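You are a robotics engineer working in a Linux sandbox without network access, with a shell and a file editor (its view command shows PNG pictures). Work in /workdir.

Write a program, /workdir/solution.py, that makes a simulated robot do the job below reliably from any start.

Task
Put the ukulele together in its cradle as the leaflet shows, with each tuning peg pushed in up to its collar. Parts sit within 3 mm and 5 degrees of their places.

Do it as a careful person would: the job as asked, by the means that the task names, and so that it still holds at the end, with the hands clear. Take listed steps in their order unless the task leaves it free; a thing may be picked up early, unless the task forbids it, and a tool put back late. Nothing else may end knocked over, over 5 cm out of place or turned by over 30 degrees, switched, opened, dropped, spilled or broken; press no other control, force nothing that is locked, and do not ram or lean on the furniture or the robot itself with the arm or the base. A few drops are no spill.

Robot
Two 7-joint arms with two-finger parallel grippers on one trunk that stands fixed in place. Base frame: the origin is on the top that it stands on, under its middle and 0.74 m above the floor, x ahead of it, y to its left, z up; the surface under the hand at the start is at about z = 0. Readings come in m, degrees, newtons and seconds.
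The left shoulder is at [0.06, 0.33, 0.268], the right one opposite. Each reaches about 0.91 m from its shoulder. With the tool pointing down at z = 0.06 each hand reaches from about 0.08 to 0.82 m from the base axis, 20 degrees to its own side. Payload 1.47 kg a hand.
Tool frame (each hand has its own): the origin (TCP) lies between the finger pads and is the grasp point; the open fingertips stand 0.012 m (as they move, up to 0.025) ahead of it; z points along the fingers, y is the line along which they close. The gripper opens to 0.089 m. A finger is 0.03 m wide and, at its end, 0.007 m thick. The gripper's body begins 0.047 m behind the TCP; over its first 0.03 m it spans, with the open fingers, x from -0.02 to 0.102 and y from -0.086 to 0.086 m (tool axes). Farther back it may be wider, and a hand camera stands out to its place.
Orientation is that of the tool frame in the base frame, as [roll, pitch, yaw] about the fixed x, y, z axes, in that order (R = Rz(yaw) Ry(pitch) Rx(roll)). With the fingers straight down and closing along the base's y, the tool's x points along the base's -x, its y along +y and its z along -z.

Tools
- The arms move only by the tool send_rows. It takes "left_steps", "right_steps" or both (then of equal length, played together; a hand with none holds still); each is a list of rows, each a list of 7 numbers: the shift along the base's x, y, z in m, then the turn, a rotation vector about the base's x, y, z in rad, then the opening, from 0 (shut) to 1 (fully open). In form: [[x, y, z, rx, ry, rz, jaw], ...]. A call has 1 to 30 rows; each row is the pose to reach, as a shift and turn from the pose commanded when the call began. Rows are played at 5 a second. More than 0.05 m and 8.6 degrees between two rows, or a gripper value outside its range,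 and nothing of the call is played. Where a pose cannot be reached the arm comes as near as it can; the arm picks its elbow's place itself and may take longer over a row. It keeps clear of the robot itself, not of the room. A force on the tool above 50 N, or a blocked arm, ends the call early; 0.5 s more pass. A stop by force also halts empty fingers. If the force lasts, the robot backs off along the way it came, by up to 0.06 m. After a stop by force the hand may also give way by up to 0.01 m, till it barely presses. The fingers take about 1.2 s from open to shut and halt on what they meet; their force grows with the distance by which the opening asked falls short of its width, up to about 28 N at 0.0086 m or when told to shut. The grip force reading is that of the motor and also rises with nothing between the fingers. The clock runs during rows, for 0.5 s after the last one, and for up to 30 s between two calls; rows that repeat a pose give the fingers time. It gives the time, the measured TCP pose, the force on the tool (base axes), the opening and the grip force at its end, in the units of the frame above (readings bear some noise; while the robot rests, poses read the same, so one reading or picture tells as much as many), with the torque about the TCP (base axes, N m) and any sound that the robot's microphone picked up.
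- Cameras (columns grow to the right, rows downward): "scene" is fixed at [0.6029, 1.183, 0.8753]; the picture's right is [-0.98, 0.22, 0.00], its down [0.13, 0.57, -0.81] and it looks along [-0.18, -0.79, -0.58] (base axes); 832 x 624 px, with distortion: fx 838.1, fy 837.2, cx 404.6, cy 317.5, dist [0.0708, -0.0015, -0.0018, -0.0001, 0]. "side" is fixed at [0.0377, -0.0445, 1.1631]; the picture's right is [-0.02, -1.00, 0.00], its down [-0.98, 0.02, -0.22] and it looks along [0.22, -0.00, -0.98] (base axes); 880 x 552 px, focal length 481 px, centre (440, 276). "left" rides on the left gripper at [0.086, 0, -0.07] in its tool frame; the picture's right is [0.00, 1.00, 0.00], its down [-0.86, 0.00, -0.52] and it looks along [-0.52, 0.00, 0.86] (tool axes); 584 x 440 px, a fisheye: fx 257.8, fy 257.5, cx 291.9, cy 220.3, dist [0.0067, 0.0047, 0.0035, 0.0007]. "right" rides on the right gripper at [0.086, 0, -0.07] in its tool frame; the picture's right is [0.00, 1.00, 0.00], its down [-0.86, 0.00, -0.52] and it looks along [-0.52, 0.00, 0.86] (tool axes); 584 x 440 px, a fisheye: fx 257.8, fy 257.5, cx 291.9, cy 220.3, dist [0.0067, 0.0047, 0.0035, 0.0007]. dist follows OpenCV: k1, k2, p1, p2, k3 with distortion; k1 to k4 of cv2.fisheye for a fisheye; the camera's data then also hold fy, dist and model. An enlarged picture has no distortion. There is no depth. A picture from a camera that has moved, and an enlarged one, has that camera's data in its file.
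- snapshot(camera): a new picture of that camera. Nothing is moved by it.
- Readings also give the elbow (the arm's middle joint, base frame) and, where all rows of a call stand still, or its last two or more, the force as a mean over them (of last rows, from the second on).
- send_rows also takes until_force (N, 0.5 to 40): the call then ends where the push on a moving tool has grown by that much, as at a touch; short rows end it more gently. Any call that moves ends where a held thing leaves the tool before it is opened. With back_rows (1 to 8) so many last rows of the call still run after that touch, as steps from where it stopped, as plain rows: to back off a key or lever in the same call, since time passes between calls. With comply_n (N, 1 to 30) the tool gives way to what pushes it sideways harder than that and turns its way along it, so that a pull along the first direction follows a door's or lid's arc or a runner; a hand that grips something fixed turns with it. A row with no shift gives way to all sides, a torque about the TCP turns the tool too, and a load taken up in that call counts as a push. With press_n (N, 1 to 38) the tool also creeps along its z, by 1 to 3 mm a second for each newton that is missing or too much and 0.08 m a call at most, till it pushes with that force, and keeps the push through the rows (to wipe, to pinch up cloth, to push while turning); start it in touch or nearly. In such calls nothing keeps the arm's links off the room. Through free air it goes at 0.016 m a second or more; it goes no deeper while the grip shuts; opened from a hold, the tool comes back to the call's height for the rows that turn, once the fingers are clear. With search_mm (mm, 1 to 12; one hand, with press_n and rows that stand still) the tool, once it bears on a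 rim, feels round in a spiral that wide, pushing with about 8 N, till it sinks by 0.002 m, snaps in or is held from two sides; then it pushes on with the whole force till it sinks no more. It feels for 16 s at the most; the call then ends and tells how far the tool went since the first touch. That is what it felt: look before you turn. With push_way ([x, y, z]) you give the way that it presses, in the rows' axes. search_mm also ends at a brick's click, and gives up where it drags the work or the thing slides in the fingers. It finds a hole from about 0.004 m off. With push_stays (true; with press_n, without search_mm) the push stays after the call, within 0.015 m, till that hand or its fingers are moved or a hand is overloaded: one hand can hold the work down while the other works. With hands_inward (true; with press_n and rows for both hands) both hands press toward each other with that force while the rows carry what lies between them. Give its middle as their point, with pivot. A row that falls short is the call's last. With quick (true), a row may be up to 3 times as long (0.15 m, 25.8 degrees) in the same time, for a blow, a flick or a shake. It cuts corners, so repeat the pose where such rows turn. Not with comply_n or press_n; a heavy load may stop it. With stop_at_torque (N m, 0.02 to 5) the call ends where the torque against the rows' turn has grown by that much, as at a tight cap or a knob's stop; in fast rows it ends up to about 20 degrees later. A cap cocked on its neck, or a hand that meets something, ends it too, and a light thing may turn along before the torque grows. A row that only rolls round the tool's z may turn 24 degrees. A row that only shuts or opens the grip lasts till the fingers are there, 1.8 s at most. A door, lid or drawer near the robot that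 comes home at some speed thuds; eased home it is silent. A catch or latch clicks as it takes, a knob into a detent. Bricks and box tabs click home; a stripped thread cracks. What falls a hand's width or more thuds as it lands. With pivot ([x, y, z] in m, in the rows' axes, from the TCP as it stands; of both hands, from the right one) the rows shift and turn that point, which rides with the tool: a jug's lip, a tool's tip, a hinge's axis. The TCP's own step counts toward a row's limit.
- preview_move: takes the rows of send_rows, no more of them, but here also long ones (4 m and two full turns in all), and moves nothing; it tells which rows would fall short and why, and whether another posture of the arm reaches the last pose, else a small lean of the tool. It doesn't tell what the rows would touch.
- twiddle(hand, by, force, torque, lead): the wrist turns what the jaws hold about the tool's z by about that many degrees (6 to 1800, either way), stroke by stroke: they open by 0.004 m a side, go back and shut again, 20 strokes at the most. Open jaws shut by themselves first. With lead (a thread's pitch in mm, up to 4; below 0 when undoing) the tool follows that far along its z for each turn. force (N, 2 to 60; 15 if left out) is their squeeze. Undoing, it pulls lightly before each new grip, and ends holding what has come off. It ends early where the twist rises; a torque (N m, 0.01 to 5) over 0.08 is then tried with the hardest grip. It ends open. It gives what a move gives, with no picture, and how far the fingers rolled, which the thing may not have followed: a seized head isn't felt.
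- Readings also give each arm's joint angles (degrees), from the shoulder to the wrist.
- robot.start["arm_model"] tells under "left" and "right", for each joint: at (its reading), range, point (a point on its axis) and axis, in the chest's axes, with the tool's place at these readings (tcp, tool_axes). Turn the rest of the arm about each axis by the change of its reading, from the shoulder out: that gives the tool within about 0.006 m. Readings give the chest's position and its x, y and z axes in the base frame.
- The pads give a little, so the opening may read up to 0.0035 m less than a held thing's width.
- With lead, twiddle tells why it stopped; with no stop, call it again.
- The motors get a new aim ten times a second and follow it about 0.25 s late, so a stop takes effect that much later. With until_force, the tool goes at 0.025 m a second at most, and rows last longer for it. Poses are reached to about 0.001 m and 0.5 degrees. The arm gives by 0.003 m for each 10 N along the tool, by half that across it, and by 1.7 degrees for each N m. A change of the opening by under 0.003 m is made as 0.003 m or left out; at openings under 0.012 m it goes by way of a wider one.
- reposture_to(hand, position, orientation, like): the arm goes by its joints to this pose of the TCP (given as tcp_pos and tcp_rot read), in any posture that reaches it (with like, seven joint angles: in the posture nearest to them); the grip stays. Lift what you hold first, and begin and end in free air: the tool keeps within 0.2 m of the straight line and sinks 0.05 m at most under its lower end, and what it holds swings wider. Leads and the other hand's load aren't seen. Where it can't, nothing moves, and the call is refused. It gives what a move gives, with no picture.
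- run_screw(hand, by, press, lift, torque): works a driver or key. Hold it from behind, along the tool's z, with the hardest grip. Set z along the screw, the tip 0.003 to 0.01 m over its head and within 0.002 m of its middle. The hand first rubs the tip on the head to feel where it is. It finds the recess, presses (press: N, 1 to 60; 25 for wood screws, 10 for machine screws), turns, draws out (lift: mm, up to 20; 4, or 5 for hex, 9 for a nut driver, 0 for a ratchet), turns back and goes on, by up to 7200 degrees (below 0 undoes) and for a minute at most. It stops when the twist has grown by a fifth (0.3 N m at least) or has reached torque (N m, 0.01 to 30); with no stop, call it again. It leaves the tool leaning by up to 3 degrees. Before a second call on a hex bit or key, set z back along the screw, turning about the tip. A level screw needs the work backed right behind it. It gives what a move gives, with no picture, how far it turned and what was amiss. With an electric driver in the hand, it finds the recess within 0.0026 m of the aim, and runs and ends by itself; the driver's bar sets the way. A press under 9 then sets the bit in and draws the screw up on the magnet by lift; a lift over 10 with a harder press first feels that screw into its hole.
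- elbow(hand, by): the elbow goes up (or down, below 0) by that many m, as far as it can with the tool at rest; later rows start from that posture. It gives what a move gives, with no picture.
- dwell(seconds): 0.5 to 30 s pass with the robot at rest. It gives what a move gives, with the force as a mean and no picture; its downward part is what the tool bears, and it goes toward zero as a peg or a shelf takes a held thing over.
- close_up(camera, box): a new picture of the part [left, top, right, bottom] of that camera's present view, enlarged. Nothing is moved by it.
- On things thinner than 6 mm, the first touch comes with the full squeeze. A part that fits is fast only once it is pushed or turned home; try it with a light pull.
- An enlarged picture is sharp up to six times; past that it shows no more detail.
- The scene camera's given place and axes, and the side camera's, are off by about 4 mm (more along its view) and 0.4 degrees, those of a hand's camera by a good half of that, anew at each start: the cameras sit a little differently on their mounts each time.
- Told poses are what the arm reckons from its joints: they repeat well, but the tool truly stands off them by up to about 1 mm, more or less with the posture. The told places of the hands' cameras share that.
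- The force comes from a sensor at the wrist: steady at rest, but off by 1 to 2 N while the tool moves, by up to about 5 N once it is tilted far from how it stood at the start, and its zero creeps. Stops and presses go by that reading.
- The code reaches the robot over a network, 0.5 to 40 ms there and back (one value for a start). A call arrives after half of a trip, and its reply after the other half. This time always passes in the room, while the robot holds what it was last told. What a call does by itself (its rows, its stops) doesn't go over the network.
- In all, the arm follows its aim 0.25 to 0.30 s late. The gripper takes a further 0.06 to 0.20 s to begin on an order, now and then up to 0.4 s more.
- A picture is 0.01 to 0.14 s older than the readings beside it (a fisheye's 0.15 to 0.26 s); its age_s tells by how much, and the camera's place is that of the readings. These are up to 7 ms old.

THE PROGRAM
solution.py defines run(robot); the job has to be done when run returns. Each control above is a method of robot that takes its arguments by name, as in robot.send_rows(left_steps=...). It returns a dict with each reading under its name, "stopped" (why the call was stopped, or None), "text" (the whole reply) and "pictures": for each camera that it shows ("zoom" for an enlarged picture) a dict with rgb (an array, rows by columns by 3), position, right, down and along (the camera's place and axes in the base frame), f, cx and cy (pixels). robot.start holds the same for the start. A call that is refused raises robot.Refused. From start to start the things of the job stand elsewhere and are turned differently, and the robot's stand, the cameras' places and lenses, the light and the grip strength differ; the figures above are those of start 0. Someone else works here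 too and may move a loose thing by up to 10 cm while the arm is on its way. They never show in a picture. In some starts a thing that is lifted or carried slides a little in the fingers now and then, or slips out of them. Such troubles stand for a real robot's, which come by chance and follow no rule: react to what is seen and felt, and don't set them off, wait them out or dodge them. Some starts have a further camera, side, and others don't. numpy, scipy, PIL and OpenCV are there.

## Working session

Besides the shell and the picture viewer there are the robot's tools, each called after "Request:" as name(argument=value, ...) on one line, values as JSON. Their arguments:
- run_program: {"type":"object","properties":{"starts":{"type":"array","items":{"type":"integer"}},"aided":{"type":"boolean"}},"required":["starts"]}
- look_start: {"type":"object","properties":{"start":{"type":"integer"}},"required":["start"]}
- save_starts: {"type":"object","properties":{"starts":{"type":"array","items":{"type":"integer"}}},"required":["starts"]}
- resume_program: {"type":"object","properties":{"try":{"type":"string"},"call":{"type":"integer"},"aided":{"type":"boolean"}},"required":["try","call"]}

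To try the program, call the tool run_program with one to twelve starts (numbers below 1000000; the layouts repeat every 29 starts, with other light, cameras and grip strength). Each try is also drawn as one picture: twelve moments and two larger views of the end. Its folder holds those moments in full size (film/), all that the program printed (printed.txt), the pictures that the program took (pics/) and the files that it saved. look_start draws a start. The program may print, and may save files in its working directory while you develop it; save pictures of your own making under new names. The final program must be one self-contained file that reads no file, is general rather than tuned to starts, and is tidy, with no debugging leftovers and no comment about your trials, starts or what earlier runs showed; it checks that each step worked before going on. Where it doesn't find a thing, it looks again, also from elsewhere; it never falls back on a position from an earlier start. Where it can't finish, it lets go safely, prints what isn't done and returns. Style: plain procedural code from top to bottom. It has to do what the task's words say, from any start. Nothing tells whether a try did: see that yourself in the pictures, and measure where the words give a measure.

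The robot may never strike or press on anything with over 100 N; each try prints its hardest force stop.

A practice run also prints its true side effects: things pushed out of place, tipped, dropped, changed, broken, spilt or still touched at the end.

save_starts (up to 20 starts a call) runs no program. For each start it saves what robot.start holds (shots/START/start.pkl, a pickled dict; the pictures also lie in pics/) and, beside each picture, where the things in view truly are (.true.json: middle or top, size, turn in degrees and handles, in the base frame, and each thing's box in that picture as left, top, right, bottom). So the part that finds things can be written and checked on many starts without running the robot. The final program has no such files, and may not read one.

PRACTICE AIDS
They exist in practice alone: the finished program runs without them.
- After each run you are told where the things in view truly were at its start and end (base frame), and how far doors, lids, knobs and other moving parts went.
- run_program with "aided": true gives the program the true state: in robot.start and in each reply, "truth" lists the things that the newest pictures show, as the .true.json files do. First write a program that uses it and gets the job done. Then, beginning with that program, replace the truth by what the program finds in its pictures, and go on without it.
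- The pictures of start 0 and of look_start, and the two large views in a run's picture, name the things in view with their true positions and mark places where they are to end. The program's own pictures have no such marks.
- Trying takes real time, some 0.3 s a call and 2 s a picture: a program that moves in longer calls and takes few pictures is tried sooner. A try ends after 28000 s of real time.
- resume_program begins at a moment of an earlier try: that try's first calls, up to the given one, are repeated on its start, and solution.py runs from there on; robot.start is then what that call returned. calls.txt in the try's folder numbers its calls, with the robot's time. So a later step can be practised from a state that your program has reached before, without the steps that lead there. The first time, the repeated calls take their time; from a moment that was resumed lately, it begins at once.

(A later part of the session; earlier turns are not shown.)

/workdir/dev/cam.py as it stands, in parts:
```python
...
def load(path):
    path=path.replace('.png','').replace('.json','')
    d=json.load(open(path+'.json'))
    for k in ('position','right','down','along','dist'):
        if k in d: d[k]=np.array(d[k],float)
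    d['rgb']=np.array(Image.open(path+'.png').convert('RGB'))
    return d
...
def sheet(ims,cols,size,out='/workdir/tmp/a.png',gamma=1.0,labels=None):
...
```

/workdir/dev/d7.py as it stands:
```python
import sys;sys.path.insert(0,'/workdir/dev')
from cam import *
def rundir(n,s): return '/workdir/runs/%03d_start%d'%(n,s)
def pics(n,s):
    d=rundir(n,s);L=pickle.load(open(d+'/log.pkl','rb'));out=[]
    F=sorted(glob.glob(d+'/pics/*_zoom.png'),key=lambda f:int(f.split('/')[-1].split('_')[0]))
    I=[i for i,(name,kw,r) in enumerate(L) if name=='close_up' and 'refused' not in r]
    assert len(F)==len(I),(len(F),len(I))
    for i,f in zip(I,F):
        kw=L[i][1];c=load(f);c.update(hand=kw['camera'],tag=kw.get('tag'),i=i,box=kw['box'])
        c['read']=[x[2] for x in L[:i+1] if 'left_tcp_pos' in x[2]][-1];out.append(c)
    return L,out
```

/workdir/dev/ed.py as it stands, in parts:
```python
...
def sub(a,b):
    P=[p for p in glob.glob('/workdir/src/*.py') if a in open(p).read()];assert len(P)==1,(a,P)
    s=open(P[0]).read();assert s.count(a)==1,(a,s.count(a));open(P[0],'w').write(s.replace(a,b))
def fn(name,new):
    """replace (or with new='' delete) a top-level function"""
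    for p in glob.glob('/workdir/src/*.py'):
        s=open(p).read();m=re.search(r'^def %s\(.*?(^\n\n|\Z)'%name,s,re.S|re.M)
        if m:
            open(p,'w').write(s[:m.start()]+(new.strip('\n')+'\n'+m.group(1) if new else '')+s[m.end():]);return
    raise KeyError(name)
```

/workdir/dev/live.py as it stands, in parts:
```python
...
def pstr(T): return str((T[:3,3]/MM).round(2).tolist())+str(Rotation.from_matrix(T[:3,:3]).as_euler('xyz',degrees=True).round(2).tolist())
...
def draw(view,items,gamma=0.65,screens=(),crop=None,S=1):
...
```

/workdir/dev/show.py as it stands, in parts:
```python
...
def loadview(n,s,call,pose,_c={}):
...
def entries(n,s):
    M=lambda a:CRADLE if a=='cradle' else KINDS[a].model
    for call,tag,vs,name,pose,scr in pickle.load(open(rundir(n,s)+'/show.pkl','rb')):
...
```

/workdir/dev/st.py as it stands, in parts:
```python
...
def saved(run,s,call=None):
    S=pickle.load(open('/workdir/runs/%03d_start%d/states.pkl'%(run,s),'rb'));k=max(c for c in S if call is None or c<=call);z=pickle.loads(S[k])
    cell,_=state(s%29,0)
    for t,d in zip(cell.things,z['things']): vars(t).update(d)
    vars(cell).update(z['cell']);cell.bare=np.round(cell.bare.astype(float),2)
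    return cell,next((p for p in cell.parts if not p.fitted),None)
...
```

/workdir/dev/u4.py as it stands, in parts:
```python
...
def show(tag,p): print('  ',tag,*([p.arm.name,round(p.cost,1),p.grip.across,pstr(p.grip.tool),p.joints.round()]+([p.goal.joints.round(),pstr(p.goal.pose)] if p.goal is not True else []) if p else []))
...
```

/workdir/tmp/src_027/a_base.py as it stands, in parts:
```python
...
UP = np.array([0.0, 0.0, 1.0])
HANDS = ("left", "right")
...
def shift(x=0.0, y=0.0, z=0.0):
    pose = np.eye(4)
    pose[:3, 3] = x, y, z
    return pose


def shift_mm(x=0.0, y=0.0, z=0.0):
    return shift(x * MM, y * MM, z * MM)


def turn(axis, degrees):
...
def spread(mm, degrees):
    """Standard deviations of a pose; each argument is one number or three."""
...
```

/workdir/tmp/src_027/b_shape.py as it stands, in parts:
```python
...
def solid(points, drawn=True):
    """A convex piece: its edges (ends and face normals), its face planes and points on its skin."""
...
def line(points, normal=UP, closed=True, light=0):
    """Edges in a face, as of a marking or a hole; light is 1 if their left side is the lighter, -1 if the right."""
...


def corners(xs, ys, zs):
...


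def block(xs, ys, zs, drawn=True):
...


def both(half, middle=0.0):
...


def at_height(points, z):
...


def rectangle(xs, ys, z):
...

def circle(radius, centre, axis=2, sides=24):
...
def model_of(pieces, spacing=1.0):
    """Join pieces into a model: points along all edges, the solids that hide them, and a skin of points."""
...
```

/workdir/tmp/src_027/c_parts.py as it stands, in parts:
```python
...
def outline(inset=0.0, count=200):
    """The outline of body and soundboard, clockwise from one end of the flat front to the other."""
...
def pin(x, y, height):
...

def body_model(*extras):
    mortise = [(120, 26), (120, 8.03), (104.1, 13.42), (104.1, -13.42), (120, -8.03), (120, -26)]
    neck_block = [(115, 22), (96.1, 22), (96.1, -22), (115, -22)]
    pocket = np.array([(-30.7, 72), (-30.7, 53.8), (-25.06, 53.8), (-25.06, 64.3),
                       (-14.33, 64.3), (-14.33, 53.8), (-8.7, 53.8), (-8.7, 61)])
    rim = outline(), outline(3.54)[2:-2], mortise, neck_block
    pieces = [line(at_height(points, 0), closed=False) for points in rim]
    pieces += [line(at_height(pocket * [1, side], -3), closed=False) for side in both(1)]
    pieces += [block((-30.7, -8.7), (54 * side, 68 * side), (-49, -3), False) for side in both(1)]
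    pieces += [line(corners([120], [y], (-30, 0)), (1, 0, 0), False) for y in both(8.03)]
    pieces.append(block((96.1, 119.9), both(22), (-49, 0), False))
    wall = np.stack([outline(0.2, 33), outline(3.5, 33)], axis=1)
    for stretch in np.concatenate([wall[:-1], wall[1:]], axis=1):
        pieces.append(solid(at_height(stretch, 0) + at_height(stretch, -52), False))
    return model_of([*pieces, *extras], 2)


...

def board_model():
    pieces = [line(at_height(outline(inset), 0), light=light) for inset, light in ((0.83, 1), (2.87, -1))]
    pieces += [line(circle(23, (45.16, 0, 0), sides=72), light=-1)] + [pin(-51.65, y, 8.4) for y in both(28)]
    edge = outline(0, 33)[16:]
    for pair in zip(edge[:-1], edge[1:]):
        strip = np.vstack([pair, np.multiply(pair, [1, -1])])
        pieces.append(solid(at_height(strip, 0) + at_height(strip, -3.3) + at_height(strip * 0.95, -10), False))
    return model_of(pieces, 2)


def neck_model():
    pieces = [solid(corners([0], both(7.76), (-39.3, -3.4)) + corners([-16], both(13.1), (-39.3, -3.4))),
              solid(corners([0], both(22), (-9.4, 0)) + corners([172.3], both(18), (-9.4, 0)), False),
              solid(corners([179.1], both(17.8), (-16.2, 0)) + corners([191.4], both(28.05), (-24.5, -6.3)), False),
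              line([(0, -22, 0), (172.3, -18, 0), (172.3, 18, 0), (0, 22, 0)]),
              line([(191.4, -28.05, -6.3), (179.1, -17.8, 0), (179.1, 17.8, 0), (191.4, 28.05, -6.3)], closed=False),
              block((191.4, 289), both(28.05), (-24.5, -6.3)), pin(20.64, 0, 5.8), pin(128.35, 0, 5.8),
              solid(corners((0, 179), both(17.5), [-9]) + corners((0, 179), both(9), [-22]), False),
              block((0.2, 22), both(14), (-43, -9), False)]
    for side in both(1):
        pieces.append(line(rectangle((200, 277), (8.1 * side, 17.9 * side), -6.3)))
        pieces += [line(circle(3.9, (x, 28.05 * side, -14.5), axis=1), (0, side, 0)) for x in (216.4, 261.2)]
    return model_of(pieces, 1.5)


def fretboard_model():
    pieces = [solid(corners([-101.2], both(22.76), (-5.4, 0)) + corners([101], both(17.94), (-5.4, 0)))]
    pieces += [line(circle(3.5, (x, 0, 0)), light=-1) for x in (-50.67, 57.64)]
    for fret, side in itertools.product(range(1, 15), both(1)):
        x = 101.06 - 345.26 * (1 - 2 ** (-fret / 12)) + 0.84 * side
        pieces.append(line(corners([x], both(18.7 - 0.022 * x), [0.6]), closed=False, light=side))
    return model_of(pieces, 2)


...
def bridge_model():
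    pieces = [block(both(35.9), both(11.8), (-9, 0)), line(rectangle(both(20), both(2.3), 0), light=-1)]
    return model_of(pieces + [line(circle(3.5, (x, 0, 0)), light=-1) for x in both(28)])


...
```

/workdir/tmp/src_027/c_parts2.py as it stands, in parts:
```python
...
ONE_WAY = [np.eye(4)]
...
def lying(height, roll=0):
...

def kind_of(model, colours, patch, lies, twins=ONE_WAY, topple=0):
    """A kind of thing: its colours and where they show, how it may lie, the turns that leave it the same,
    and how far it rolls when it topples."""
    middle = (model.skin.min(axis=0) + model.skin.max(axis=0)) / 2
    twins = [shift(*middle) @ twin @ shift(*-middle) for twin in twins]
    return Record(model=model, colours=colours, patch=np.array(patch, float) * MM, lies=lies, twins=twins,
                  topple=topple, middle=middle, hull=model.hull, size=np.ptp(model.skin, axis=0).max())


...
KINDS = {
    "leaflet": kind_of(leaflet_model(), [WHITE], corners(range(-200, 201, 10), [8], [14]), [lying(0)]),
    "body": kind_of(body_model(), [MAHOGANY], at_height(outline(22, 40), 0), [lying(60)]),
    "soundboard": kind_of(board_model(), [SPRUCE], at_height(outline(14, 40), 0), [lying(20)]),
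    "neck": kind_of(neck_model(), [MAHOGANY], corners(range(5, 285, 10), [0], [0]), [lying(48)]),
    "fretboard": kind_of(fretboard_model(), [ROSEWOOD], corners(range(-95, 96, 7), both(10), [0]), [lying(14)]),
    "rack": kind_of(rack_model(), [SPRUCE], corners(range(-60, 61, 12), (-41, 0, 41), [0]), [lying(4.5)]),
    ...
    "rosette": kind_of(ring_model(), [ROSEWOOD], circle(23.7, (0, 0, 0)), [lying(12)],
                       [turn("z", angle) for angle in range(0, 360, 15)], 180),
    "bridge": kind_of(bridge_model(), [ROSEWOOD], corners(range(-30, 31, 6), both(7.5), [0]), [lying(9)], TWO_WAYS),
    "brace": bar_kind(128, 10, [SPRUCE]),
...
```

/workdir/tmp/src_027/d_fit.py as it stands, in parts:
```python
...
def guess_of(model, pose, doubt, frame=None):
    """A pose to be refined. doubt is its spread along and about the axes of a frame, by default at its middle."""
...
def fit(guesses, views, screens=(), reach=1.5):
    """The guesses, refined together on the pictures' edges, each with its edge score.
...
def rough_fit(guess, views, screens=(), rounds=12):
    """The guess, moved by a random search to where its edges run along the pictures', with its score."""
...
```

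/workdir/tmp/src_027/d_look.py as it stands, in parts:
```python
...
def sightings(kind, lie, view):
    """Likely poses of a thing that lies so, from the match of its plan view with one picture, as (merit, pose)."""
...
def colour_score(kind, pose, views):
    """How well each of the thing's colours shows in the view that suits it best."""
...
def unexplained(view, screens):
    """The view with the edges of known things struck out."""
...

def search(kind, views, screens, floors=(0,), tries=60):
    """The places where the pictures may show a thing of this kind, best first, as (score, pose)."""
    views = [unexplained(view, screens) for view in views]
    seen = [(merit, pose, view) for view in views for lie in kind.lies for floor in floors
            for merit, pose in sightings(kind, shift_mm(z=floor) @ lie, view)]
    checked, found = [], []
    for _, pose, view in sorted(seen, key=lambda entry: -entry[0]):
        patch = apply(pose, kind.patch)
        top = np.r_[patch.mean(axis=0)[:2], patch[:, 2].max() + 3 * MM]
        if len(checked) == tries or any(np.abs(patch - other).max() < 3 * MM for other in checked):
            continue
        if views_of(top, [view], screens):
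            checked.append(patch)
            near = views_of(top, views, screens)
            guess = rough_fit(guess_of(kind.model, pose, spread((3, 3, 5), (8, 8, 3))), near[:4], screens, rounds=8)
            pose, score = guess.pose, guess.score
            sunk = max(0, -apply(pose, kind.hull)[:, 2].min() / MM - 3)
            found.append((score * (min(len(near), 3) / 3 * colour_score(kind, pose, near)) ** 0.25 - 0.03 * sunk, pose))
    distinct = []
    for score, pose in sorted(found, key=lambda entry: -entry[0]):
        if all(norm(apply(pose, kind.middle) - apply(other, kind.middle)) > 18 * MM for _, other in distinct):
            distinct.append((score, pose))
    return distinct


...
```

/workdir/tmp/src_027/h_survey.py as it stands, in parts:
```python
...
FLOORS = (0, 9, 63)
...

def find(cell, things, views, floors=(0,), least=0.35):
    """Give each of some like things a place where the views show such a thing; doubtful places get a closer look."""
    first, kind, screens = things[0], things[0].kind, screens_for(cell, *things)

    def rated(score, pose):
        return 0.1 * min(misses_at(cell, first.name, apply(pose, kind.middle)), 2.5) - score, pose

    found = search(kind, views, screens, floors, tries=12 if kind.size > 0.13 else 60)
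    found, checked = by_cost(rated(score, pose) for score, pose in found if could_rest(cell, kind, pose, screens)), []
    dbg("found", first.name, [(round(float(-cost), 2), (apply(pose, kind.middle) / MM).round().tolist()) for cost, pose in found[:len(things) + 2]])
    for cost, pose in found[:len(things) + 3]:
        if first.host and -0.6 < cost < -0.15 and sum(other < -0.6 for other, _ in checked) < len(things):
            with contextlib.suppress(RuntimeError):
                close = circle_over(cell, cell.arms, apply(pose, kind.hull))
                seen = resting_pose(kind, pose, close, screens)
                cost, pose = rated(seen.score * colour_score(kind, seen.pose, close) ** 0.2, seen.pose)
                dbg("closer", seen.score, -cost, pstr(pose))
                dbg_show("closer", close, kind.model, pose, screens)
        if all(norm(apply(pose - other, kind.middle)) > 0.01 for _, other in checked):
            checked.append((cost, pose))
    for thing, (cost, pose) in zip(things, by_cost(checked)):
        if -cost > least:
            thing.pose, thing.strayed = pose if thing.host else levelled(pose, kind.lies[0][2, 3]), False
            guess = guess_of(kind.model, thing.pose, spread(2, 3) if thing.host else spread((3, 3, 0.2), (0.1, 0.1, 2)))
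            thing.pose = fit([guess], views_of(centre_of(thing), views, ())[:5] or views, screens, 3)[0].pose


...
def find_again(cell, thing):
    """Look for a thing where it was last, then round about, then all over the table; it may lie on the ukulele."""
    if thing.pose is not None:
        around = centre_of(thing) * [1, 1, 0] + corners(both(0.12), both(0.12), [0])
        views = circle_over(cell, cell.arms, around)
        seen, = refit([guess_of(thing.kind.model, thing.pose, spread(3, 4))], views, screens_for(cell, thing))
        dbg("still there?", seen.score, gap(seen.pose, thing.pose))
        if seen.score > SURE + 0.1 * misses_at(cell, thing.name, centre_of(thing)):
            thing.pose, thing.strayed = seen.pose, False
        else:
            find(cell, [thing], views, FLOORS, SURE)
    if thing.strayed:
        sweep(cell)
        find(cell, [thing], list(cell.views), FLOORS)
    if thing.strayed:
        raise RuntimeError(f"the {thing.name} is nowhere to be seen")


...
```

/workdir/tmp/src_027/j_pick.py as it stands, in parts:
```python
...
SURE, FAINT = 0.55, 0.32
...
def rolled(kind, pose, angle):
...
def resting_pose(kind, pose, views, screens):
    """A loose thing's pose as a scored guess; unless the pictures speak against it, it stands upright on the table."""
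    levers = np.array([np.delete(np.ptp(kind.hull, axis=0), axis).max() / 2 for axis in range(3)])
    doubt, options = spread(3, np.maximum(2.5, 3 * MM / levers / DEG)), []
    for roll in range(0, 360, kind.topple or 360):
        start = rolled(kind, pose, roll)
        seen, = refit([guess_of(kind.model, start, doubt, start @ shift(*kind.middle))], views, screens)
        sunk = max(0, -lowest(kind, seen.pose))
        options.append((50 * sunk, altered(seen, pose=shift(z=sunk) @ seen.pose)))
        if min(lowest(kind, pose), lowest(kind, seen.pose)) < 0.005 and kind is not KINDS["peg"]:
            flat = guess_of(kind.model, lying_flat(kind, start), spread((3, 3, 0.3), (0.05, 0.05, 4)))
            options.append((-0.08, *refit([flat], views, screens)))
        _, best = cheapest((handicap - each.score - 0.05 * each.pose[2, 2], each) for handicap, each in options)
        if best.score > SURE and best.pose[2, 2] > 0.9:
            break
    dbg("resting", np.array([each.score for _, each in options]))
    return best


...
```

```bash
cd /workdir/dev; cat show.py t7.py ed.py | cut -c1-260; grep -n "def draw\|def sheet" -A9 *.py | grep -v "^show\|^t7" | head -40 | cut -c1-220; cat u4.py | cut -c1-220
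```

```text
# show.py run start call[:tag] ... : draws the fits logged at these calls
from t7 import *
def loadview(n,s,call,pose,_c={}):
    d=rundir(n,s)
    if d not in _c:
        L=pickle.load(open(d+'/log.pkl','rb'));F=sorted(glob.glob(d+'/pics/*_zoom.png'),key=lambda f:int(f.split('/')[-1].split('_')[0]))
        I=[i for i,(name,kw,r) in enumerate(L) if name=='close_up' and 'refused' not in r];_c[d]=L,dict(zip(I[::-1],F[::-1]))
    L,F=_c[d];c=load(F[call]);c.update(hand=L[call][1]['camera'],tag='wide',i=call);v=mk(c)
    if pose is not None: v.pose=pose
    r=[x[2] for x in L[:call+1] if 'left_tcp_pos' in x[2]][-1];v.tools={}
    for h in HANDS:
        T=shift(*r[h+'_tcp_pos']);T[:3,:3]=Rotation.from_euler('xyz',r[h+'_tcp_rot'],degrees=True).as_matrix();v.tools[h]=T
        v.screens.append((gripper_model(round(r[h+'_opening']*1e3),0,2),T))
    return v
def entries(n,s):
    M=lambda a:CRADLE if a=='cradle' else KINDS[a].model
    for call,tag,vs,name,pose,scr in pickle.load(open(rundir(n,s)+'/show.pkl','rb')):
        yield Record(call=call,tag=tag,name=name,model=M(name),pose=pose,screens=[(M(a),p) for a,p in scr],views=lambda vs=vs:[loadview(n,s,c,p) for c,p in vs])
if __name__=='__main__':
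    n=int(sys.argv[1]);ims=[];lab=[]
    for a in sys.argv[2:]:
        s,calls=a.split(':');s=int(s);E=list(entries(n,s))
        for c in calls.split(','):
            raw=c.endswith('r');c=int(c.rstrip('r'));e=[x for x in E if x.call==c]
            for v in (e[0].views() if e else [loadview(n,s,c,None)]):
                ims.append(draw(v,[] if raw else [(x.model,x.pose) for x in e],screens=[(x.model,x.pose) for x in e]+([q for q in e[0].screens if all(q[0] is not x.model for x in e)] if e else [])));lab.append(f'{s}:{v.i}')
    k=len(ims);sheet(ims,min(k,3) if k<=6 else 4 if k<=12 else 6,500 if k<=6 else 400 if k<=12 else 300,labels=lab)
from live import *
STARTS=(29,30,35,37,38,39,41,43,45,47,49,54)
NAMES={'spruce brace':'brace','ukulele neck':'neck','spruce soundboard':'soundboard','rosette ring':'rosette','ukulele bridge':'bridge','fretboard':'fretboard','white saddle':'saddle','black string guide':'string guide','tuning peg':'peg','ukulele body':'body'
def Tof(c):
    T=np.eye(4);R=np.stack([c['right'],c['down'],c['along']],1);T[:3,:3]=Rotation.from_matrix(R).as_matrix();T[:3,3]=c['position'];return T
def mk(c,X=np.eye(4)):
    im=cv2.GaussianBlur(c['rgb'].astype(np.float32),(0,0),0.7)
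    v=Record(told=Tof(c),pose=Tof(c)@X,f=c['f'],centre=np.array([c['cx']-.5,c['cy']-.5]),image=im,grain=4.0,screens=[],fields={},open=np.ones(im.shape[:2],np.float32),hand=c['hand'],arm=sys.intern(c['hand']),tag=c['tag'],i=c['i'])
    if c['tag'] in ('wide','calib'): v.table=table_tint(im)
    return v
def data(s):
    L,P=pics(7,s);tr=L[0][2]['truth'];T={}
    for t in tr: T.setdefault(NAMES[t['name']],[]).append(t)
    b=T['body'][0]['centre'];T['rack']=[dict(centre=[b[0]+.035,b[1]-.54,.011],tilt=0)]
    return [mk(c) for c in P],T
if __name__=='__main__':
  import time
  for s in STARTS[int(sys.argv[1])::2]:
    V,T=data(s);W=[v for v in V if v.tag=='wide'];out=[];t0=time.time()
    for n,k in KINDS.items():
        C=sorted([c for v in W for lie in k.lies for c in sightings(k,lie,v)],key=lambda c:-c[0])
        d=np.array([[norm(apply(p,k.middle)[:2]-t['centre'][:2]) for t in T[n]] for m,p in C]);M=np.array([m for m,p in C]);lim=.008+k.size*.08
        good=min(M[d[:,j]<lim].max(initial=0) for j in range(d.shape[1]));bad=M[d.min(1)>lim]
        out.append(f"{n[:5]} {good:.2f}/{bad.max(initial=0):.2f}"+(f"#{(bad>good).sum()}" if (bad>good).any() else ''))
    print(s,int(time.time()-t0),' '.join(out),flush=True)
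import re,glob
def sub(a,b):
    P=[p for p in glob.glob('/workdir/src/*.py') if a in open(p).read()];assert len(P)==1,(a,P)
    s=open(P[0]).read();assert s.count(a)==1,(a,s.count(a));open(P[0],'w').write(s.replace(a,b))
def fn(name,new):
    """replace (or with new='' delete) a top-level function"""
    for p in glob.glob('/workdir/src/*.py'):
        s=open(p).read();m=re.search(r'^def %s\(.*?(^\n\n|\Z)'%name,s,re.S|re.M)
        if m:
            open(p,'w').write(s[:m.start()]+(new.strip('\n')+'\n'+m.group(1) if new else '')+s[m.end():]);return
    raise KeyError(name)
cam.py:44:def sheet(ims,cols,size,out='/workdir/tmp/a.png',gamma=1.0,labels=None):
cam.py-45-    L=[]
cam.py-46-    for i,im in enumerate(ims):
cam.py-47-        sz=(size,size) if np.isscalar(size) else size
cam.py-48-        im=cv2.resize(np.ascontiguousarray(im),sz,interpolation=cv2.INTER_AREA if im.shape[1]>sz[0] else cv2.INTER_CUBIC)
cam.py-49-        if gamma!=1: im=(255*(im/255.)**gamma).astype(np.uint8)
cam.py-50-        if labels is not None: cv2.putText(im,str(labels[i]),(4,16),0,0.5,(255,255,0),1)
cam.py-51-        L.append(im)
cam.py-52-    while len(L)%cols: L.append(L[0]*0)
cam.py-53-    Image.fromarray(np.vstack([np.hstack(L[i:i+cols]) for i in range(0,len(L),cols)])).save(out)
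--
live.py:8:def draw(view,items,gamma=0.65,screens=(),crop=None,S=1):
live.py-9-    im=(255*(np.clip(view.image,0,255)/255.)**gamma).astype(np.uint8);im=cv2.resize(im,None,fx=S,fy=S,interpolation=cv2.INTER_CUBIC)
live.py-10-    allp=[]
live.py-11-    for model,pose in items:
live.py-12-        idx=visible_edges(model,pose,view,[s for s in screens if s[0] is not model])
live.py-13-        if not len(idx): continue
live.py-14-        P,_,off,cl,px=find_edges(model,pose,view,idx,0.5*MM)
live.py-15-        ok=cl*np.exp(-(off/np.maximum(0.4*MM,1.1*px))**2)>0.5
live.py-16-        for (u,v),o in zip((pixels(view,P)+.5)*S-.5,ok):
live.py-17-            cv2.circle(im,(int(round(u)),int(round(v))),1,(0,255,0) if o else (255,0,255),-1);allp.append((u,v))
--
mfit.py:17:def draw(view,items,gamma=0.65,screens=(),crop=None,S=2):
mfit.py-18-    im=(255*(np.clip(view['rgb'] if 'rgb' in view else view['image'],0,255)/255.)**gamma).astype(np.uint8);im=cv2.resize(im,None,fx=S,fy=S,interpolation=cv2.INTER_CUBIC)
mfit.py-19-    allp=[]
mfit.py-20-    for model,pose in items:
mfit.py-21-        idx=visible_edges(model,pose,view,screens)
mfit.py-22-        if not len(idx): continue
mfit.py-23-        P,_,off,cl,px=find_edges(model,pose,view,idx,0.5*MM)
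mfit.py-24-        ok=cl*np.exp(-(off/np.maximum(0.4*MM,1.1*px))**2)>0.5
mfit.py-25-        for (u,v),o in zip((pixels(view,P)+.5)*S-.5,ok):
mfit.py-26-            cv2.circle(im,(int(round(u)),int(round(v))),1,(0,255,0) if o else (255,0,255),-1);allp.append((u,v))
# u4.py layout:step: state just before that step (earlier parts fitted); prints the plan
from mock import *
import mock
def state(lay,step):
    mock.LAY=lay;m=Mock(lay);cell=new_cell(m);mock.survey(cell)
    for p in cell.parts[:step]: p.pose,p.fitted=final_pose(p),True
    for a in cell.arms: park(cell,a)
    return cell,cell.parts[step]
def show(tag,p): print('  ',tag,*([p.arm.name,round(p.cost,1),p.grip.across,pstr(p.grip.tool),p.joints.round()]+([p.goal.joints.round(),pstr(p.goal.pose)] if p.goal is not True else []) if p else []))
if __name__=='__main__':
  for a in sys.argv[1:]:
    lay,step=map(int,a.split(':'));cell,t=state(lay,step)
    S=seating_of(cell,t)
    print(a,t.name,pstr(t.pose),'body',cell.things[1].pose[:2,3],[(round(c,1),x.name[0]) for c,x,g in S.best])
    show('plain',plan_grip(cell,t))
    show('direct',plan_grip(cell,t,S.onward))
    P=free_places(cell,t,S.best);print('   places',np.round([min(c for c,_ in P[i:i+len(P)//4]) for i in range(0,len(P),len(P)//4)],1));show('detour',plan_grip(cell,t,to_places(cell,t,P)))
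    if t.name in('saddle','brace','string guide'): show('hand',plan_grip(cell,t,to_other_hand(cell,t)))
```

```bash
cd /workdir/dev; cat logger.py build.sh | cut -c1-240
```

```text
# development wrapper
import pickle as _pk, time as _time, traceback as _tb
_LOG, _TXT, _SHOW = [], [], []


def _fmt(x):
    if isinstance(x, (np.ndarray, float, np.floating)) or (isinstance(x, tuple) and x and isinstance(x[0], (float, np.floating))):
        return str(np.round(x, 2).tolist()).replace(', ', ' ')
    return str(x)


def dbg(*a):
    _TXT.append('[%d] ' % (len(_LOG) - 1) + ' '.join(map(_fmt, a)))


def dbg_show(tag, views, model, pose, screens):
    names = {id(k.model): n for n, k in KINDS.items()}; names[id(CRADLE)] = 'cradle'
    _SHOW.append((len(_LOG) - 1, tag, [(v.call, v.pose.copy()) for v in views], names[id(model)], pose, [(names[id(m)], p) for m, p in screens if id(m) in names]))


def pstr(T):
    return _fmt(T[:3, 3] / MM) + _fmt(Rotation.from_matrix(T[:3, :3]).as_euler('xyz', degrees=True))


_picture = picture


def picture(*a, **k):
    v = _picture(*a, **k); v.call = len(_LOG) - 1
    return v


class _Proxy:
    def __init__(self, robot):
        self._r = robot; self.start = robot.start; self.Refused = robot.Refused
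        _LOG.append(('start', {}, {k: v for k, v in robot.start.items() if k != 'pictures'}))

    def __getattr__(self, name):
        def call(**kw):
            try:
                r = getattr(self._r, name)(**kw)
            except self._r.Refused as e:
                _LOG.append((name, kw, {'refused': str(e)})); dbg('REFUSED', name, e); raise
            _LOG.append((name, kw, {k: v for k, v in r.items() if k != 'pictures'}))
            if name != 'close_up':
                for l in r['text'].split('\n'):
                    if not l.startswith(('clock:', 'left_', 'right_', 'chest ', 'left joints', 'right joints', 'head pan', 'stops so far', 'hardest press')): dbg('SAYS', l.split('; the commanded')[0].replace('the force on the tool changed b
            return r
        return call


_STATES = {}
_install = install


def install(cell, part):
    _STATES[len(_LOG) - 1] = _pk.dumps(dict(things=[{k: getattr(t, k) for k in ('pose', 'strayed', 'fitted', 'home', 'hardest_push') if hasattr(t, k)} for t in cell.things],
        arms=[dict(mount=a.mount, table=a.table, jaw=a.jaw) for a in cell.arms], cell=dict(near=cell.near, far=cell.far, bare=cell.bare.astype('f4'))))
    return _install(cell, part)


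_run = run


def run(robot):
    t0 = _time.time(); c0 = _time.process_time()
    try:
        _run(_Proxy(robot))
    except Exception:
        dbg(_tb.format_exc()); raise
    finally:
        dbg('real', _time.time() - t0, 'cpu', _time.process_time() - c0, 'MB', __import__('resource').getrusage(0).ru_maxrss // 1024)
        _pk.dump(_LOG, open('log.pkl', 'wb')); _pk.dump(_SHOW, open('show.pkl', 'wb')); _pk.dump(_STATES, open('states.pkl', 'wb')); open('dbg.txt', 'w').write('\n'.join(_TXT) + '\n')
#!/bin/bash
# build.sh [final]: concatenates src/ into solution.py; the dev build keeps dbg lines and adds the logger
cd /workdir
if [ "$1" = final ]; then cat src/*.py | grep -vE '^\s*dbg(_show)?\(' > solution.py; else cat src/*.py dev/logger.py > solution.py; fi
python3 -m py_compile solution.py && rm -rf __pycache__ && wc -l solution.py
```

```bash
cd /workdir/dev; cat > v1.py <<'E'
from t7 import *
import show
for s,a,b in((208,325,470),(230,860,1000)):
    L=pickle.load(open(rundir(27,s)+'/log.pkl','rb'))
    print(s,[(i,L[i][1]['camera'][0],int(L[i][1]['box'][2]-L[i][1]['box'][0])) for i in range(a,b) if L[i][0]=='close_up'])
    for i in range(a,a+14):
        for t in L[i][2].get('truth',[]):
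            if t['name']==('ukulele neck' if s==208 else 'fretboard'): r=t
    print(r)
E
python v1.py; grep -E "^\[(3[2-9][0-9]|4[0-6][0-9])\]" ../runs/027_start208/dbg.txt | cut -c1-200 | head -12;  grep -E "^\[(8[6-9][0-9]|9[0-9][0-9])\]" ../runs/027_start230/dbg.txt | cut -c1-200 | head -12
```

```text
208 [(334, 'l', 261), (338, 'l', 219), (342, 'l', 265), (346, 'l', 230), (350, 'l', 267), (354, 'l', 208), (358, 'l', 236), (362, 'l', 276), (366, 'l', 211), (370, 'l', 253), (374, 'l', 277), (378, 'l', 248), (382, 'l', 243), (386, 'l', 284), (390, 'l', 257), (394, 'l', 270), (398, 'l', 270), (402, 'l', 270), (406, 'l', 270), (412, 'r', 270), (416, 'r', 270), (420, 'r', 270), (424, 'r', 270), (428, 'r', 270), (434, 'l', 236), (438, 'l', 267), (442, 'l', 216), (446, 'l', 241), (450, 'l', 278), (454, 'l', 218), (459, 'l', 330), (462, 'l', 330)]
{'name': 'ukulele neck', 'centre': [0.269, -0.07, 0.025], 'size': [0.306, 0.056, 0.049], 'yaw': -81.0, 'tilt': 167, 'foot_top_z': [-0.011, 0.062]}
230 [(867, 'r', 218), (871, 'r', 220), (875, 'r', 261), (881, 'l', 175), (885, 'l', 186), (889, 'l', 167), (893, 'l', 172), (897, 'l', 185), (901, 'l', 169), (905, 'l', 174), (909, 'l', 184), (913, 'l', 164), (917, 'l', 176), (921, 'l', 187), (925, 'l', 170), (929, 'l', 270), (933, 'l', 270), (937, 'l', 270), (941, 'l', 270), (947, 'r', 270), (951, 'r', 270), (955, 'r', 270), (959, 'r', 270), (963, 'r', 270), (969, 'l', 176), (973, 'l', 186), (977, 'l', 167), (981, 'l', 180), (985, 'l', 188), (989, 'l', 166), (996, 'r', 235), (999, 'r', 289)]
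{'name': 'fretboard', 'centre': [0.422, 0.127, 0.011], 'size': [0.202, 0.045, 0.006], 'yaw': -97.0, 'tilt': 167, 'foot_top_z': [0.0, 0.021]}
[321] grasped 38.3 38.32 [0.0 -0.3 0.6]
[323] held 0.87 [0.18 -0.62 0.2 -0.07 0.28 0.05]
[325] SAYS heard: thud
[325] SAYS stopped (left hand): the held thing left the tool
[325] TROUBLE the neck slipped out of the fingers @ install/install/bring_to_seat/step_aside/travel/fly/swing/take_readings
[342] still there? 0.13 [9.59 18.81]
[342] found neck [(0.4, [265.0, -70.0, 24.0]), (0.28, [256.0, -75.0, 42.0]), (0.24, [282.0, -70.0, 29.0])]
[354] resting [0.47 0.26]
[354] closer 0.47 0.41 [249.82 63.67 46.07][-11.97 3.03 -80.78]
[366] resting [0.29 0.25]
[366] closer 0.25 0.22 [235.71 62.94 40.52][-0.03 -0.11 -77.51]
[378] resting [0.51 0.27]
[860] SAYS heard: thud
[860] SAYS stopped (right hand): the held thing left the tool
[860] TROUBLE the fretboard slipped out of the fingers @ install/install/bring_to_seat/step_aside/travel/fly/swing/take_readings
[875] still there? 0.11 [4.38 5.47]
[875] found fretboard [(0.34, [422.0, 126.0, 11.0]), (0.21, [420.0, 107.0, 9.0]), (0.21, [425.0, 154.0, 7.0])]
[889] resting [0.42 0.21]
[889] closer 0.42 0.36 [422.63 126.27 13.31][-13.11 -1.64 -97.11]
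[901] resting [0.21 0.12]
[901] closer 0.12 0.11 [419.92 106.4 5.52][-0.0 0.01 -96.52]
[913] resting [0.18 0.16]
[913] closer 0.16 0.14 [423.63 137.75 7.68][-0.02 -0.07 -96.97]
[925] resting [0.18 0.08]
```

```bash
cd /workdir/dev; cat > v2.py <<'E'
from t7 import *
import show
def views(n,s,calls):
    S=pickle.load(open('/workdir/runs/%03d_start%d/states.pkl'%(n,s),'rb'));z=pickle.loads(S[max(c for c in S if c<=calls[0])]);V=[]
    for c in calls:
        v=show.loadview(n,s,c,None);a=z['arms'][HANDS.index(v.hand)];v.pose=v.told@a['mount'];v.table=a['table'];V.append(v)
    return V
if __name__=='__main__':
    V=views(27,208,[346,350,354])+views(27,230,[881,885,889])
    sheet([draw(v,[]) for v in V],3,520)
E
python v2.py
```

```text
(no output)
```

View /workdir/tmp/a.png

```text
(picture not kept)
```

```bash
cd /workdir; cp -r src tmp/src_028pre; cd dev; cat > v3.py <<'E'
from v2 import *
V=views(27,208,[334,338,342,346,350,354,358,362,366])
K=KINDS['neck']
def neck2():
    pieces = [solid(corners([0], both(7.76), (-39.3, -3.4)) + corners([-16], both(13.1), (-39.3, -3.4))),
              solid(corners([0], both(22), (-9.4, 0)) + corners([172.3], both(18), (-9.4, 0)), False),
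              solid(corners([179.1], both(17.8), (-16.2, 0)) + corners([191.4], both(28.05), (-24.5, -6.3)), False),
              block((191.4, 289), both(28.05), (-24.5, -6.3)),
              solid(corners((0, 179), both(17.5), [-9]) + corners((0, 179), both(9), [-22]), False),
              block((0.2, 22), both(14), (-43, -9), False)]
    for side in both(1):
        pieces.append(line(rectangle((200, 277), (8.1 * side, 17.9 * side), -24.5),-UP))
        pieces += [line(circle(3.9, (x, 28.05 * side, -14.5), axis=1), (0, side, 0)) for x in (216.4, 261.2)]
    return model_of(pieces, 1.5)
M=neck2()
if __name__=='__main__':
  best=None
  for roll in (167,180,193):
    P=shift(.269,-.07,.025)@turn('z',-81)@turn('x',roll)@shift(*-K.middle)
    g=rough_fit(guess_of(M,P,spread(4,(8,3,2))),V,(),25);g,=fit([g],V,(),2.5);print(roll,g.score,pstr(g.pose))
    if best is None or g.score>best.score: best=g
  pickle.dump(best.pose,open('/workdir/tmp/neck208.pkl','wb'))
  X=model_of([line([(0,-22,-9.4),(172.3,-18,-9.4),(172.3,18,-9.4),(0,22,-9.4)],-UP),line(circle(13,(0,0,-43)),-UP),line(circle(1,(0,0,0)),-UP)],3)
  sheet([draw(v,[(M,best.pose),(X,best.pose)],crop=20,S=2) for v in V[3:6]],3,640)
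E
sed -n 18,26p live.py; python v3.py
```

```text
    if crop and allp:
        a=np.array(allp);c=(a.max(0)+a.min(0))/2;r=int((a.max(0)-a.min(0)).max()/2+crop)
        im=cv2.getRectSubPix(im,(2*r,2*r),(float(c[0]),float(c[1])))
    return im
cv2.setNumThreads(1)
167 0.7195772846735514 [243.81, 63.99, 13.8][167.87, 2.79, -80.89]
180 0.7190071346971283 [243.81, 63.98, 13.8][167.9, 2.79, -80.89]
193 0.3449378939497006 [236.35, 62.22, 5.24][-179.72, 0.69, -77.87]
```

View /workdir/tmp/a.png

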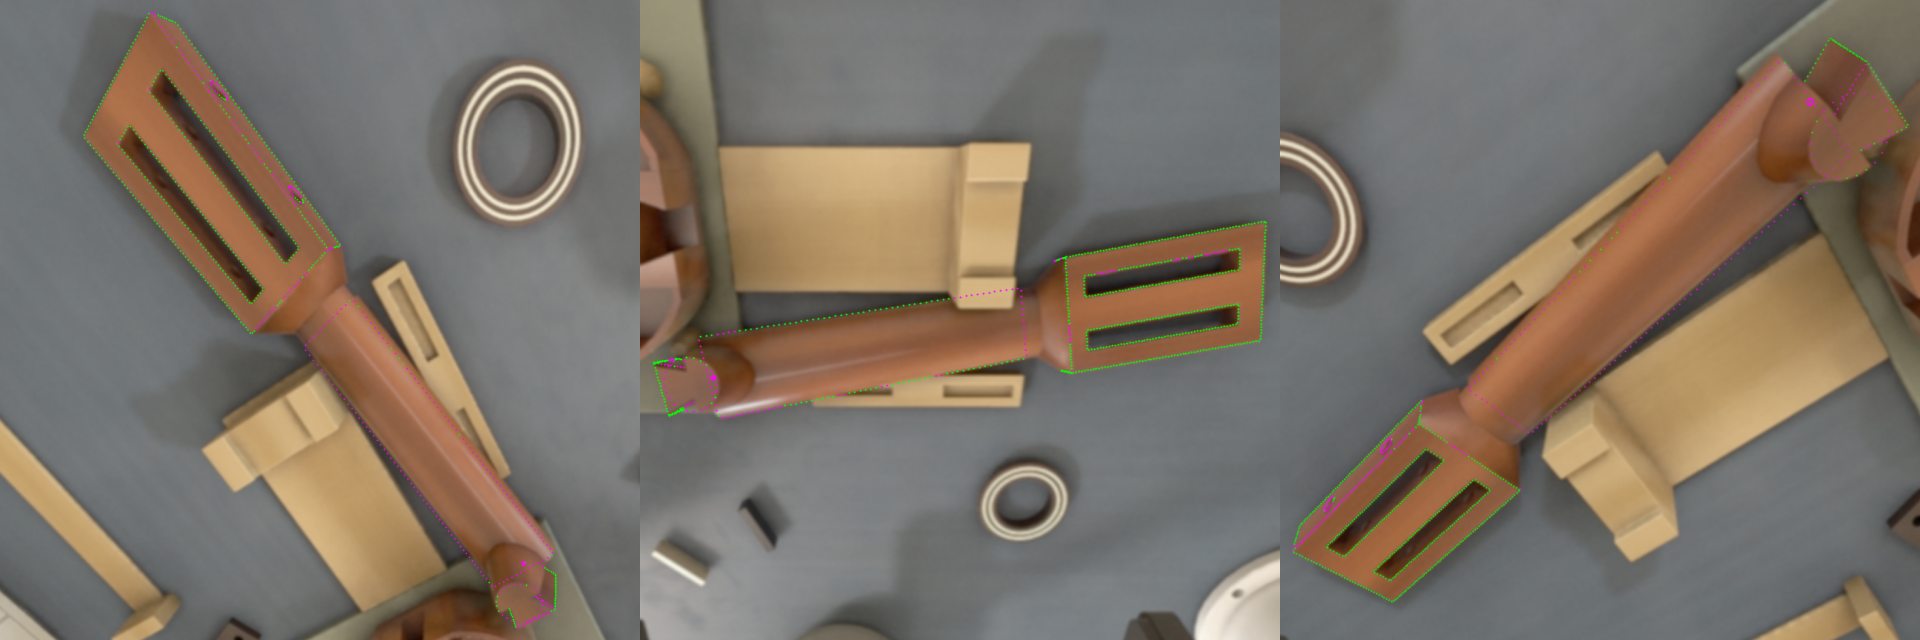

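```bash
cd /workdir/dev; cat > e1.py <<'E'
from ed import *
fn('board_model','''
def board_model():
    pieces = [line(at_height(outline(inset), 0), light=light) for inset, light in ((0.83, 1), (2.87, -1))]
    pieces += [line(at_height(outline(), -3.3), -UP), *hole(23, 45.16, 3.3, 72)] + [pin(-51.65, y, 8.4) for y in both(28)]
    pieces += [block(both(4, x), both(2, y), (-10, -3), False) for x in both(85) for y in both(52)]
    edge = outline(0, 33)[16:]
    for pair in zip(edge[:-1], edge[1:]):
        strip = np.vstack([pair, np.multiply(pair, [1, -1])])
        pieces.append(solid(at_height(strip, 0) + at_height(strip, -3.3), False))
    return model_of(pieces, 2)
''')
sub('''def body_model(*extras):''','''def hole(radius, x, depth, sides=24):
    """Both rims of a hole that goes right through."""
    return line(circle(radius, (x, 0, 0), sides=sides), light=-1), line(circle(radius, (x, 0, -depth), sides=sides), -UP)


def body_model(*extras):''')
sub('''        pieces.append(line(rectangle((200, 277), (8.1 * side, 17.9 * side), -6.3)))
''','''        pieces += [line(rectangle((200, 277), (8.1 * side, 17.9 * side), z), way) for z, way in ((-6.3, UP), (-24.5, -UP))]
''')
sub('''    pieces += [line(circle(3.5, (x, 0, 0)), light=-1) for x in (-50.67, 57.64)]
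''','''    pieces += [*hole(3.5, -50.67, 5.4), *hole(3.5, 57.64, 5.4)]
''')
sub('''    return model_of(pieces + [line(circle(3.5, (x, 0, 0)), light=-1) for x in both(28)])''','''    return model_of([*pieces, *hole(3.5, -28, 9), *hole(3.5, 28, 9)])''')
sub('''def kind_of(model, colours, patch, lies, twins=ONE_WAY, topple=0):
    """A kind of thing: its colours and where they show, how it may lie, the turns that leave it the same,
    and how far it rolls when it topples."""''','''def kind_of(model, colours, patch, lies, twins=ONE_WAY, topple=0, falls=()):
    """A kind of thing: its colours and where they show, how it may lie, the turns that leave it the same,
    how far it rolls when it topples, and how else it may lie after a fall."""''')
sub('''topple=topple, middle=middle,''','''topple=topple, falls=falls, middle=middle,''')
sub('''at_height(outline(14, 40), 0), [lying(20)]),''','''at_height(outline(14, 40), 0), [lying(20)],
                          topple=180, falls=[lying(6, 180)]),''')
sub('''corners(range(5, 285, 10), [0], [0]), [lying(48)]),''','''corners(range(5, 285, 10), [0], [-9]), [lying(48)],
                    topple=90, falls=[lying(6, 180), lying(28, 90), lying(28, 270)]),''')
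sub('''both(10), [0]), [lying(14)]),''','''both(10), [0]), [lying(14)],
                         topple=180, falls=[lying(0, 180)]),''')
sub('''range(0, 360, 15)], 180),''','''range(0, 360, 15)], topple=180, falls=[lying(0, 180)]),''')
sub('''corners(range(-30, 31, 6), both(7.5), [0]), [lying(9)], TWO_WAYS),''','''corners(range(-30, 31, 6), both(7.5), [-2]), [lying(9)],
                      TWO_WAYS, topple=90, falls=[lying(0, 180), lying(12, 90)]),''')
sub('''def search(kind, views, screens, floors=(0,), tries=60):
    """The places where the pictures may show a thing of this kind, best first, as (score, pose)."""
    views = [unexplained(view, screens) for view in views]
    seen = [(merit, pose, view) for view in views for lie in kind.lies for floor in floors
            for merit, pose in sightings(kind, shift_mm(z=floor) @ lie, view)]''','''def search(kind, views, screens, lies, tries):
    """The places where the pictures may show a thing of this kind, best first, as (score, pose)."""
    views = [unexplained(view, screens) for view in views]
    seen = [(merit, pose, view) for view in views for lie in lies for merit, pose in sightings(kind, lie, view)]''')
sub('''def find(cell, things, views, floors=(0,), least=0.35):''','''def find(cell, things, views, fallen=False, least=0.35):''')
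sub('''    found = search(kind, views, screens, floors, tries=12 if kind.size > 0.13 else 60)
''','''    lies = [shift_mm(z=floor) @ lie for floor in FLOORS for lie in (*kind.lies, *kind.falls)] if fallen else kind.lies
    found = search(kind, views, screens, lies, tries=60 if fallen or kind.size < 0.13 else 12)
''')
sub('''find(cell, [thing], views, FLOORS, SURE)''','''find(cell, [thing], views, fallen=True, least=SURE)''')
sub('''find(cell, [thing], list(cell.views), FLOORS)''','''find(cell, [thing], list(cell.views), fallen=True)''')
sub('''    for roll in range(0, 360, kind.topple or 360):
        start = rolled(kind, pose, roll)
        seen,''','''    starts = [rolled(kind, pose, roll) for roll in range(0, 360, kind.topple or 360)]
    for start in sorted(starts, key=lambda start: -start[2, 2]):
        seen,''')
sub('''if best.score > SURE and best.pose[2, 2] > 0.9:''','''if best.score > 0.7 and best.pose[2, 2] > 0.9:''')
E
python e1.py; grep -n "search(" *.py | cut -c1-120 | head; cat > v4.py <<'E'
from v2 import *
import time
for s,calls,name in((208,[334,338,342],'neck'),(208,[394,398,402,406,412,416,420,424,428],'neck'),(230,[867,871,875],'fretboard'),(230,[929,933,937,941,947,951,955,959,963],'fretboard')):
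    V=views(27,s,calls);K=KINDS[name];e=[e for e in show.entries(27,s) if e.tag=='closer' and e.name==name][0];t=time.time()
    lies=[shift_mm(z=f)@l for f in (0,9,63) for l in (*K.lies,*K.falls)]
    F=search(K,V,e.screens,lies,60);print(s,f'{time.time()-t:.0f}s',[(round(a,2),pstr(p)) for a,p in F[:3]])
    t=time.time();r=resting_pose(K,F[0][1],e.views(),e.screens);print('   ',round(r.score,2),pstr(r.pose),f'{time.time()-t:.0f}s',colour_score(K,r.pose,views(27,s,[v.i for v in e.views()])))
E
python v4.py
```

```text
e1.py:41:sub('''def search(kind, views, screens, floors=(0,), tries=60):
e1.py:45:            for merit, pose in sightings(kind, shift_mm(z=floor) @ lie, view)]''','''def search(kind, views, sc
e1.py:50:sub('''    found = search(kind, views, screens, floors, tries=12 if kind.size > 0.13 else 60)
e1.py:52:    found = search(kind, views, screens, lies, tries=60 if fallen or kind.size < 0.13 else 12)
ed.py:8:        s=open(p).read();m=re.search(r'^def %s\(.*?(^\n\n|\Z)'%name,s,re.S|re.M)
fromshow.py:7:M={h:num(re.search('calibrated %s \\S+ (\\[.*?\\]\\[.*?\\])'%h,txt).group(1)) for h in('left','right')}
fromshow.py:12:    cell = new_cell(robot); cell.near, cell.far = np.reshape({num(re.search('table (.*)',txt).group(1))},
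k4.py:6:    m=re.search(r'row 2: (.*?); short by ([\d.]+) m',r['text']);e=kw['end'];s=kw['start']
oor.py:16:        m=re.search(r'(left|right) hand out of reach.*?\(row \d+: ([^;]*)',r.get('text',''))
slips.py:13:            nx=next((x for x in D[n:] if re.search('\] (locate|found)',x)),'')
208 6s [(np.float64(0.69), '[244.68, 64.06, 15.31][168.61, 3.18, -80.81]'), (np.float64(0.37), '[237.53, 64.4, 35.59][-83.1, 1.06, -80.34]'), (np.float64(0.32), '[206.25, 58.82, 112.5][177.17, 17.12, -72.94]')]
    0.71 [243.65, 64.09, 14.34][167.98, 2.87, -80.87] 12s 0.5485091
208 16s [(np.float64(0.76), '[242.74, 63.52, 12.91][172.05, 2.84, -80.34]'), (np.float64(0.4), '[210.8, 56.29, 20.12][175.92, 4.15, -73.6]'), (np.float64(0.36), '[239.79, 73.38, 99.91][178.16, 12.19, -78.2]')]
    0.71 [243.65, 64.09, 14.33][167.98, 2.87, -80.87] 11s 0.54851604
230 5s [(np.float64(0.69), '[421.31, 126.18, 7.8][174.87, -1.89, -97.0]'), (np.float64(0.32), '[427.41, 171.14, 6.99][-171.72, 0.84, 79.87]'), (np.float64(0.31), '[426.07, 151.91, 5.58][-171.68, -2.34, 80.6]')]
    0.79 [421.39, 126.28, 8.06][166.9, -1.64, -97.11] 5s 0.48764297
230 13s [(np.float64(0.63), '[421.93, 125.95, 8.2][172.32, -3.08, -97.56]'), (np.float64(0.37), '[-81.18, 146.46, 4.89][179.99, -0.17, -87.75]'), (np.float64(0.35), '[-75.64, 124.79, 17.66][-170.45, 6.6, 92.49]')]
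    0.79 [421.39, 126.28, 8.07][166.9, -1.65, -97.11] 6s 0.48763663
```

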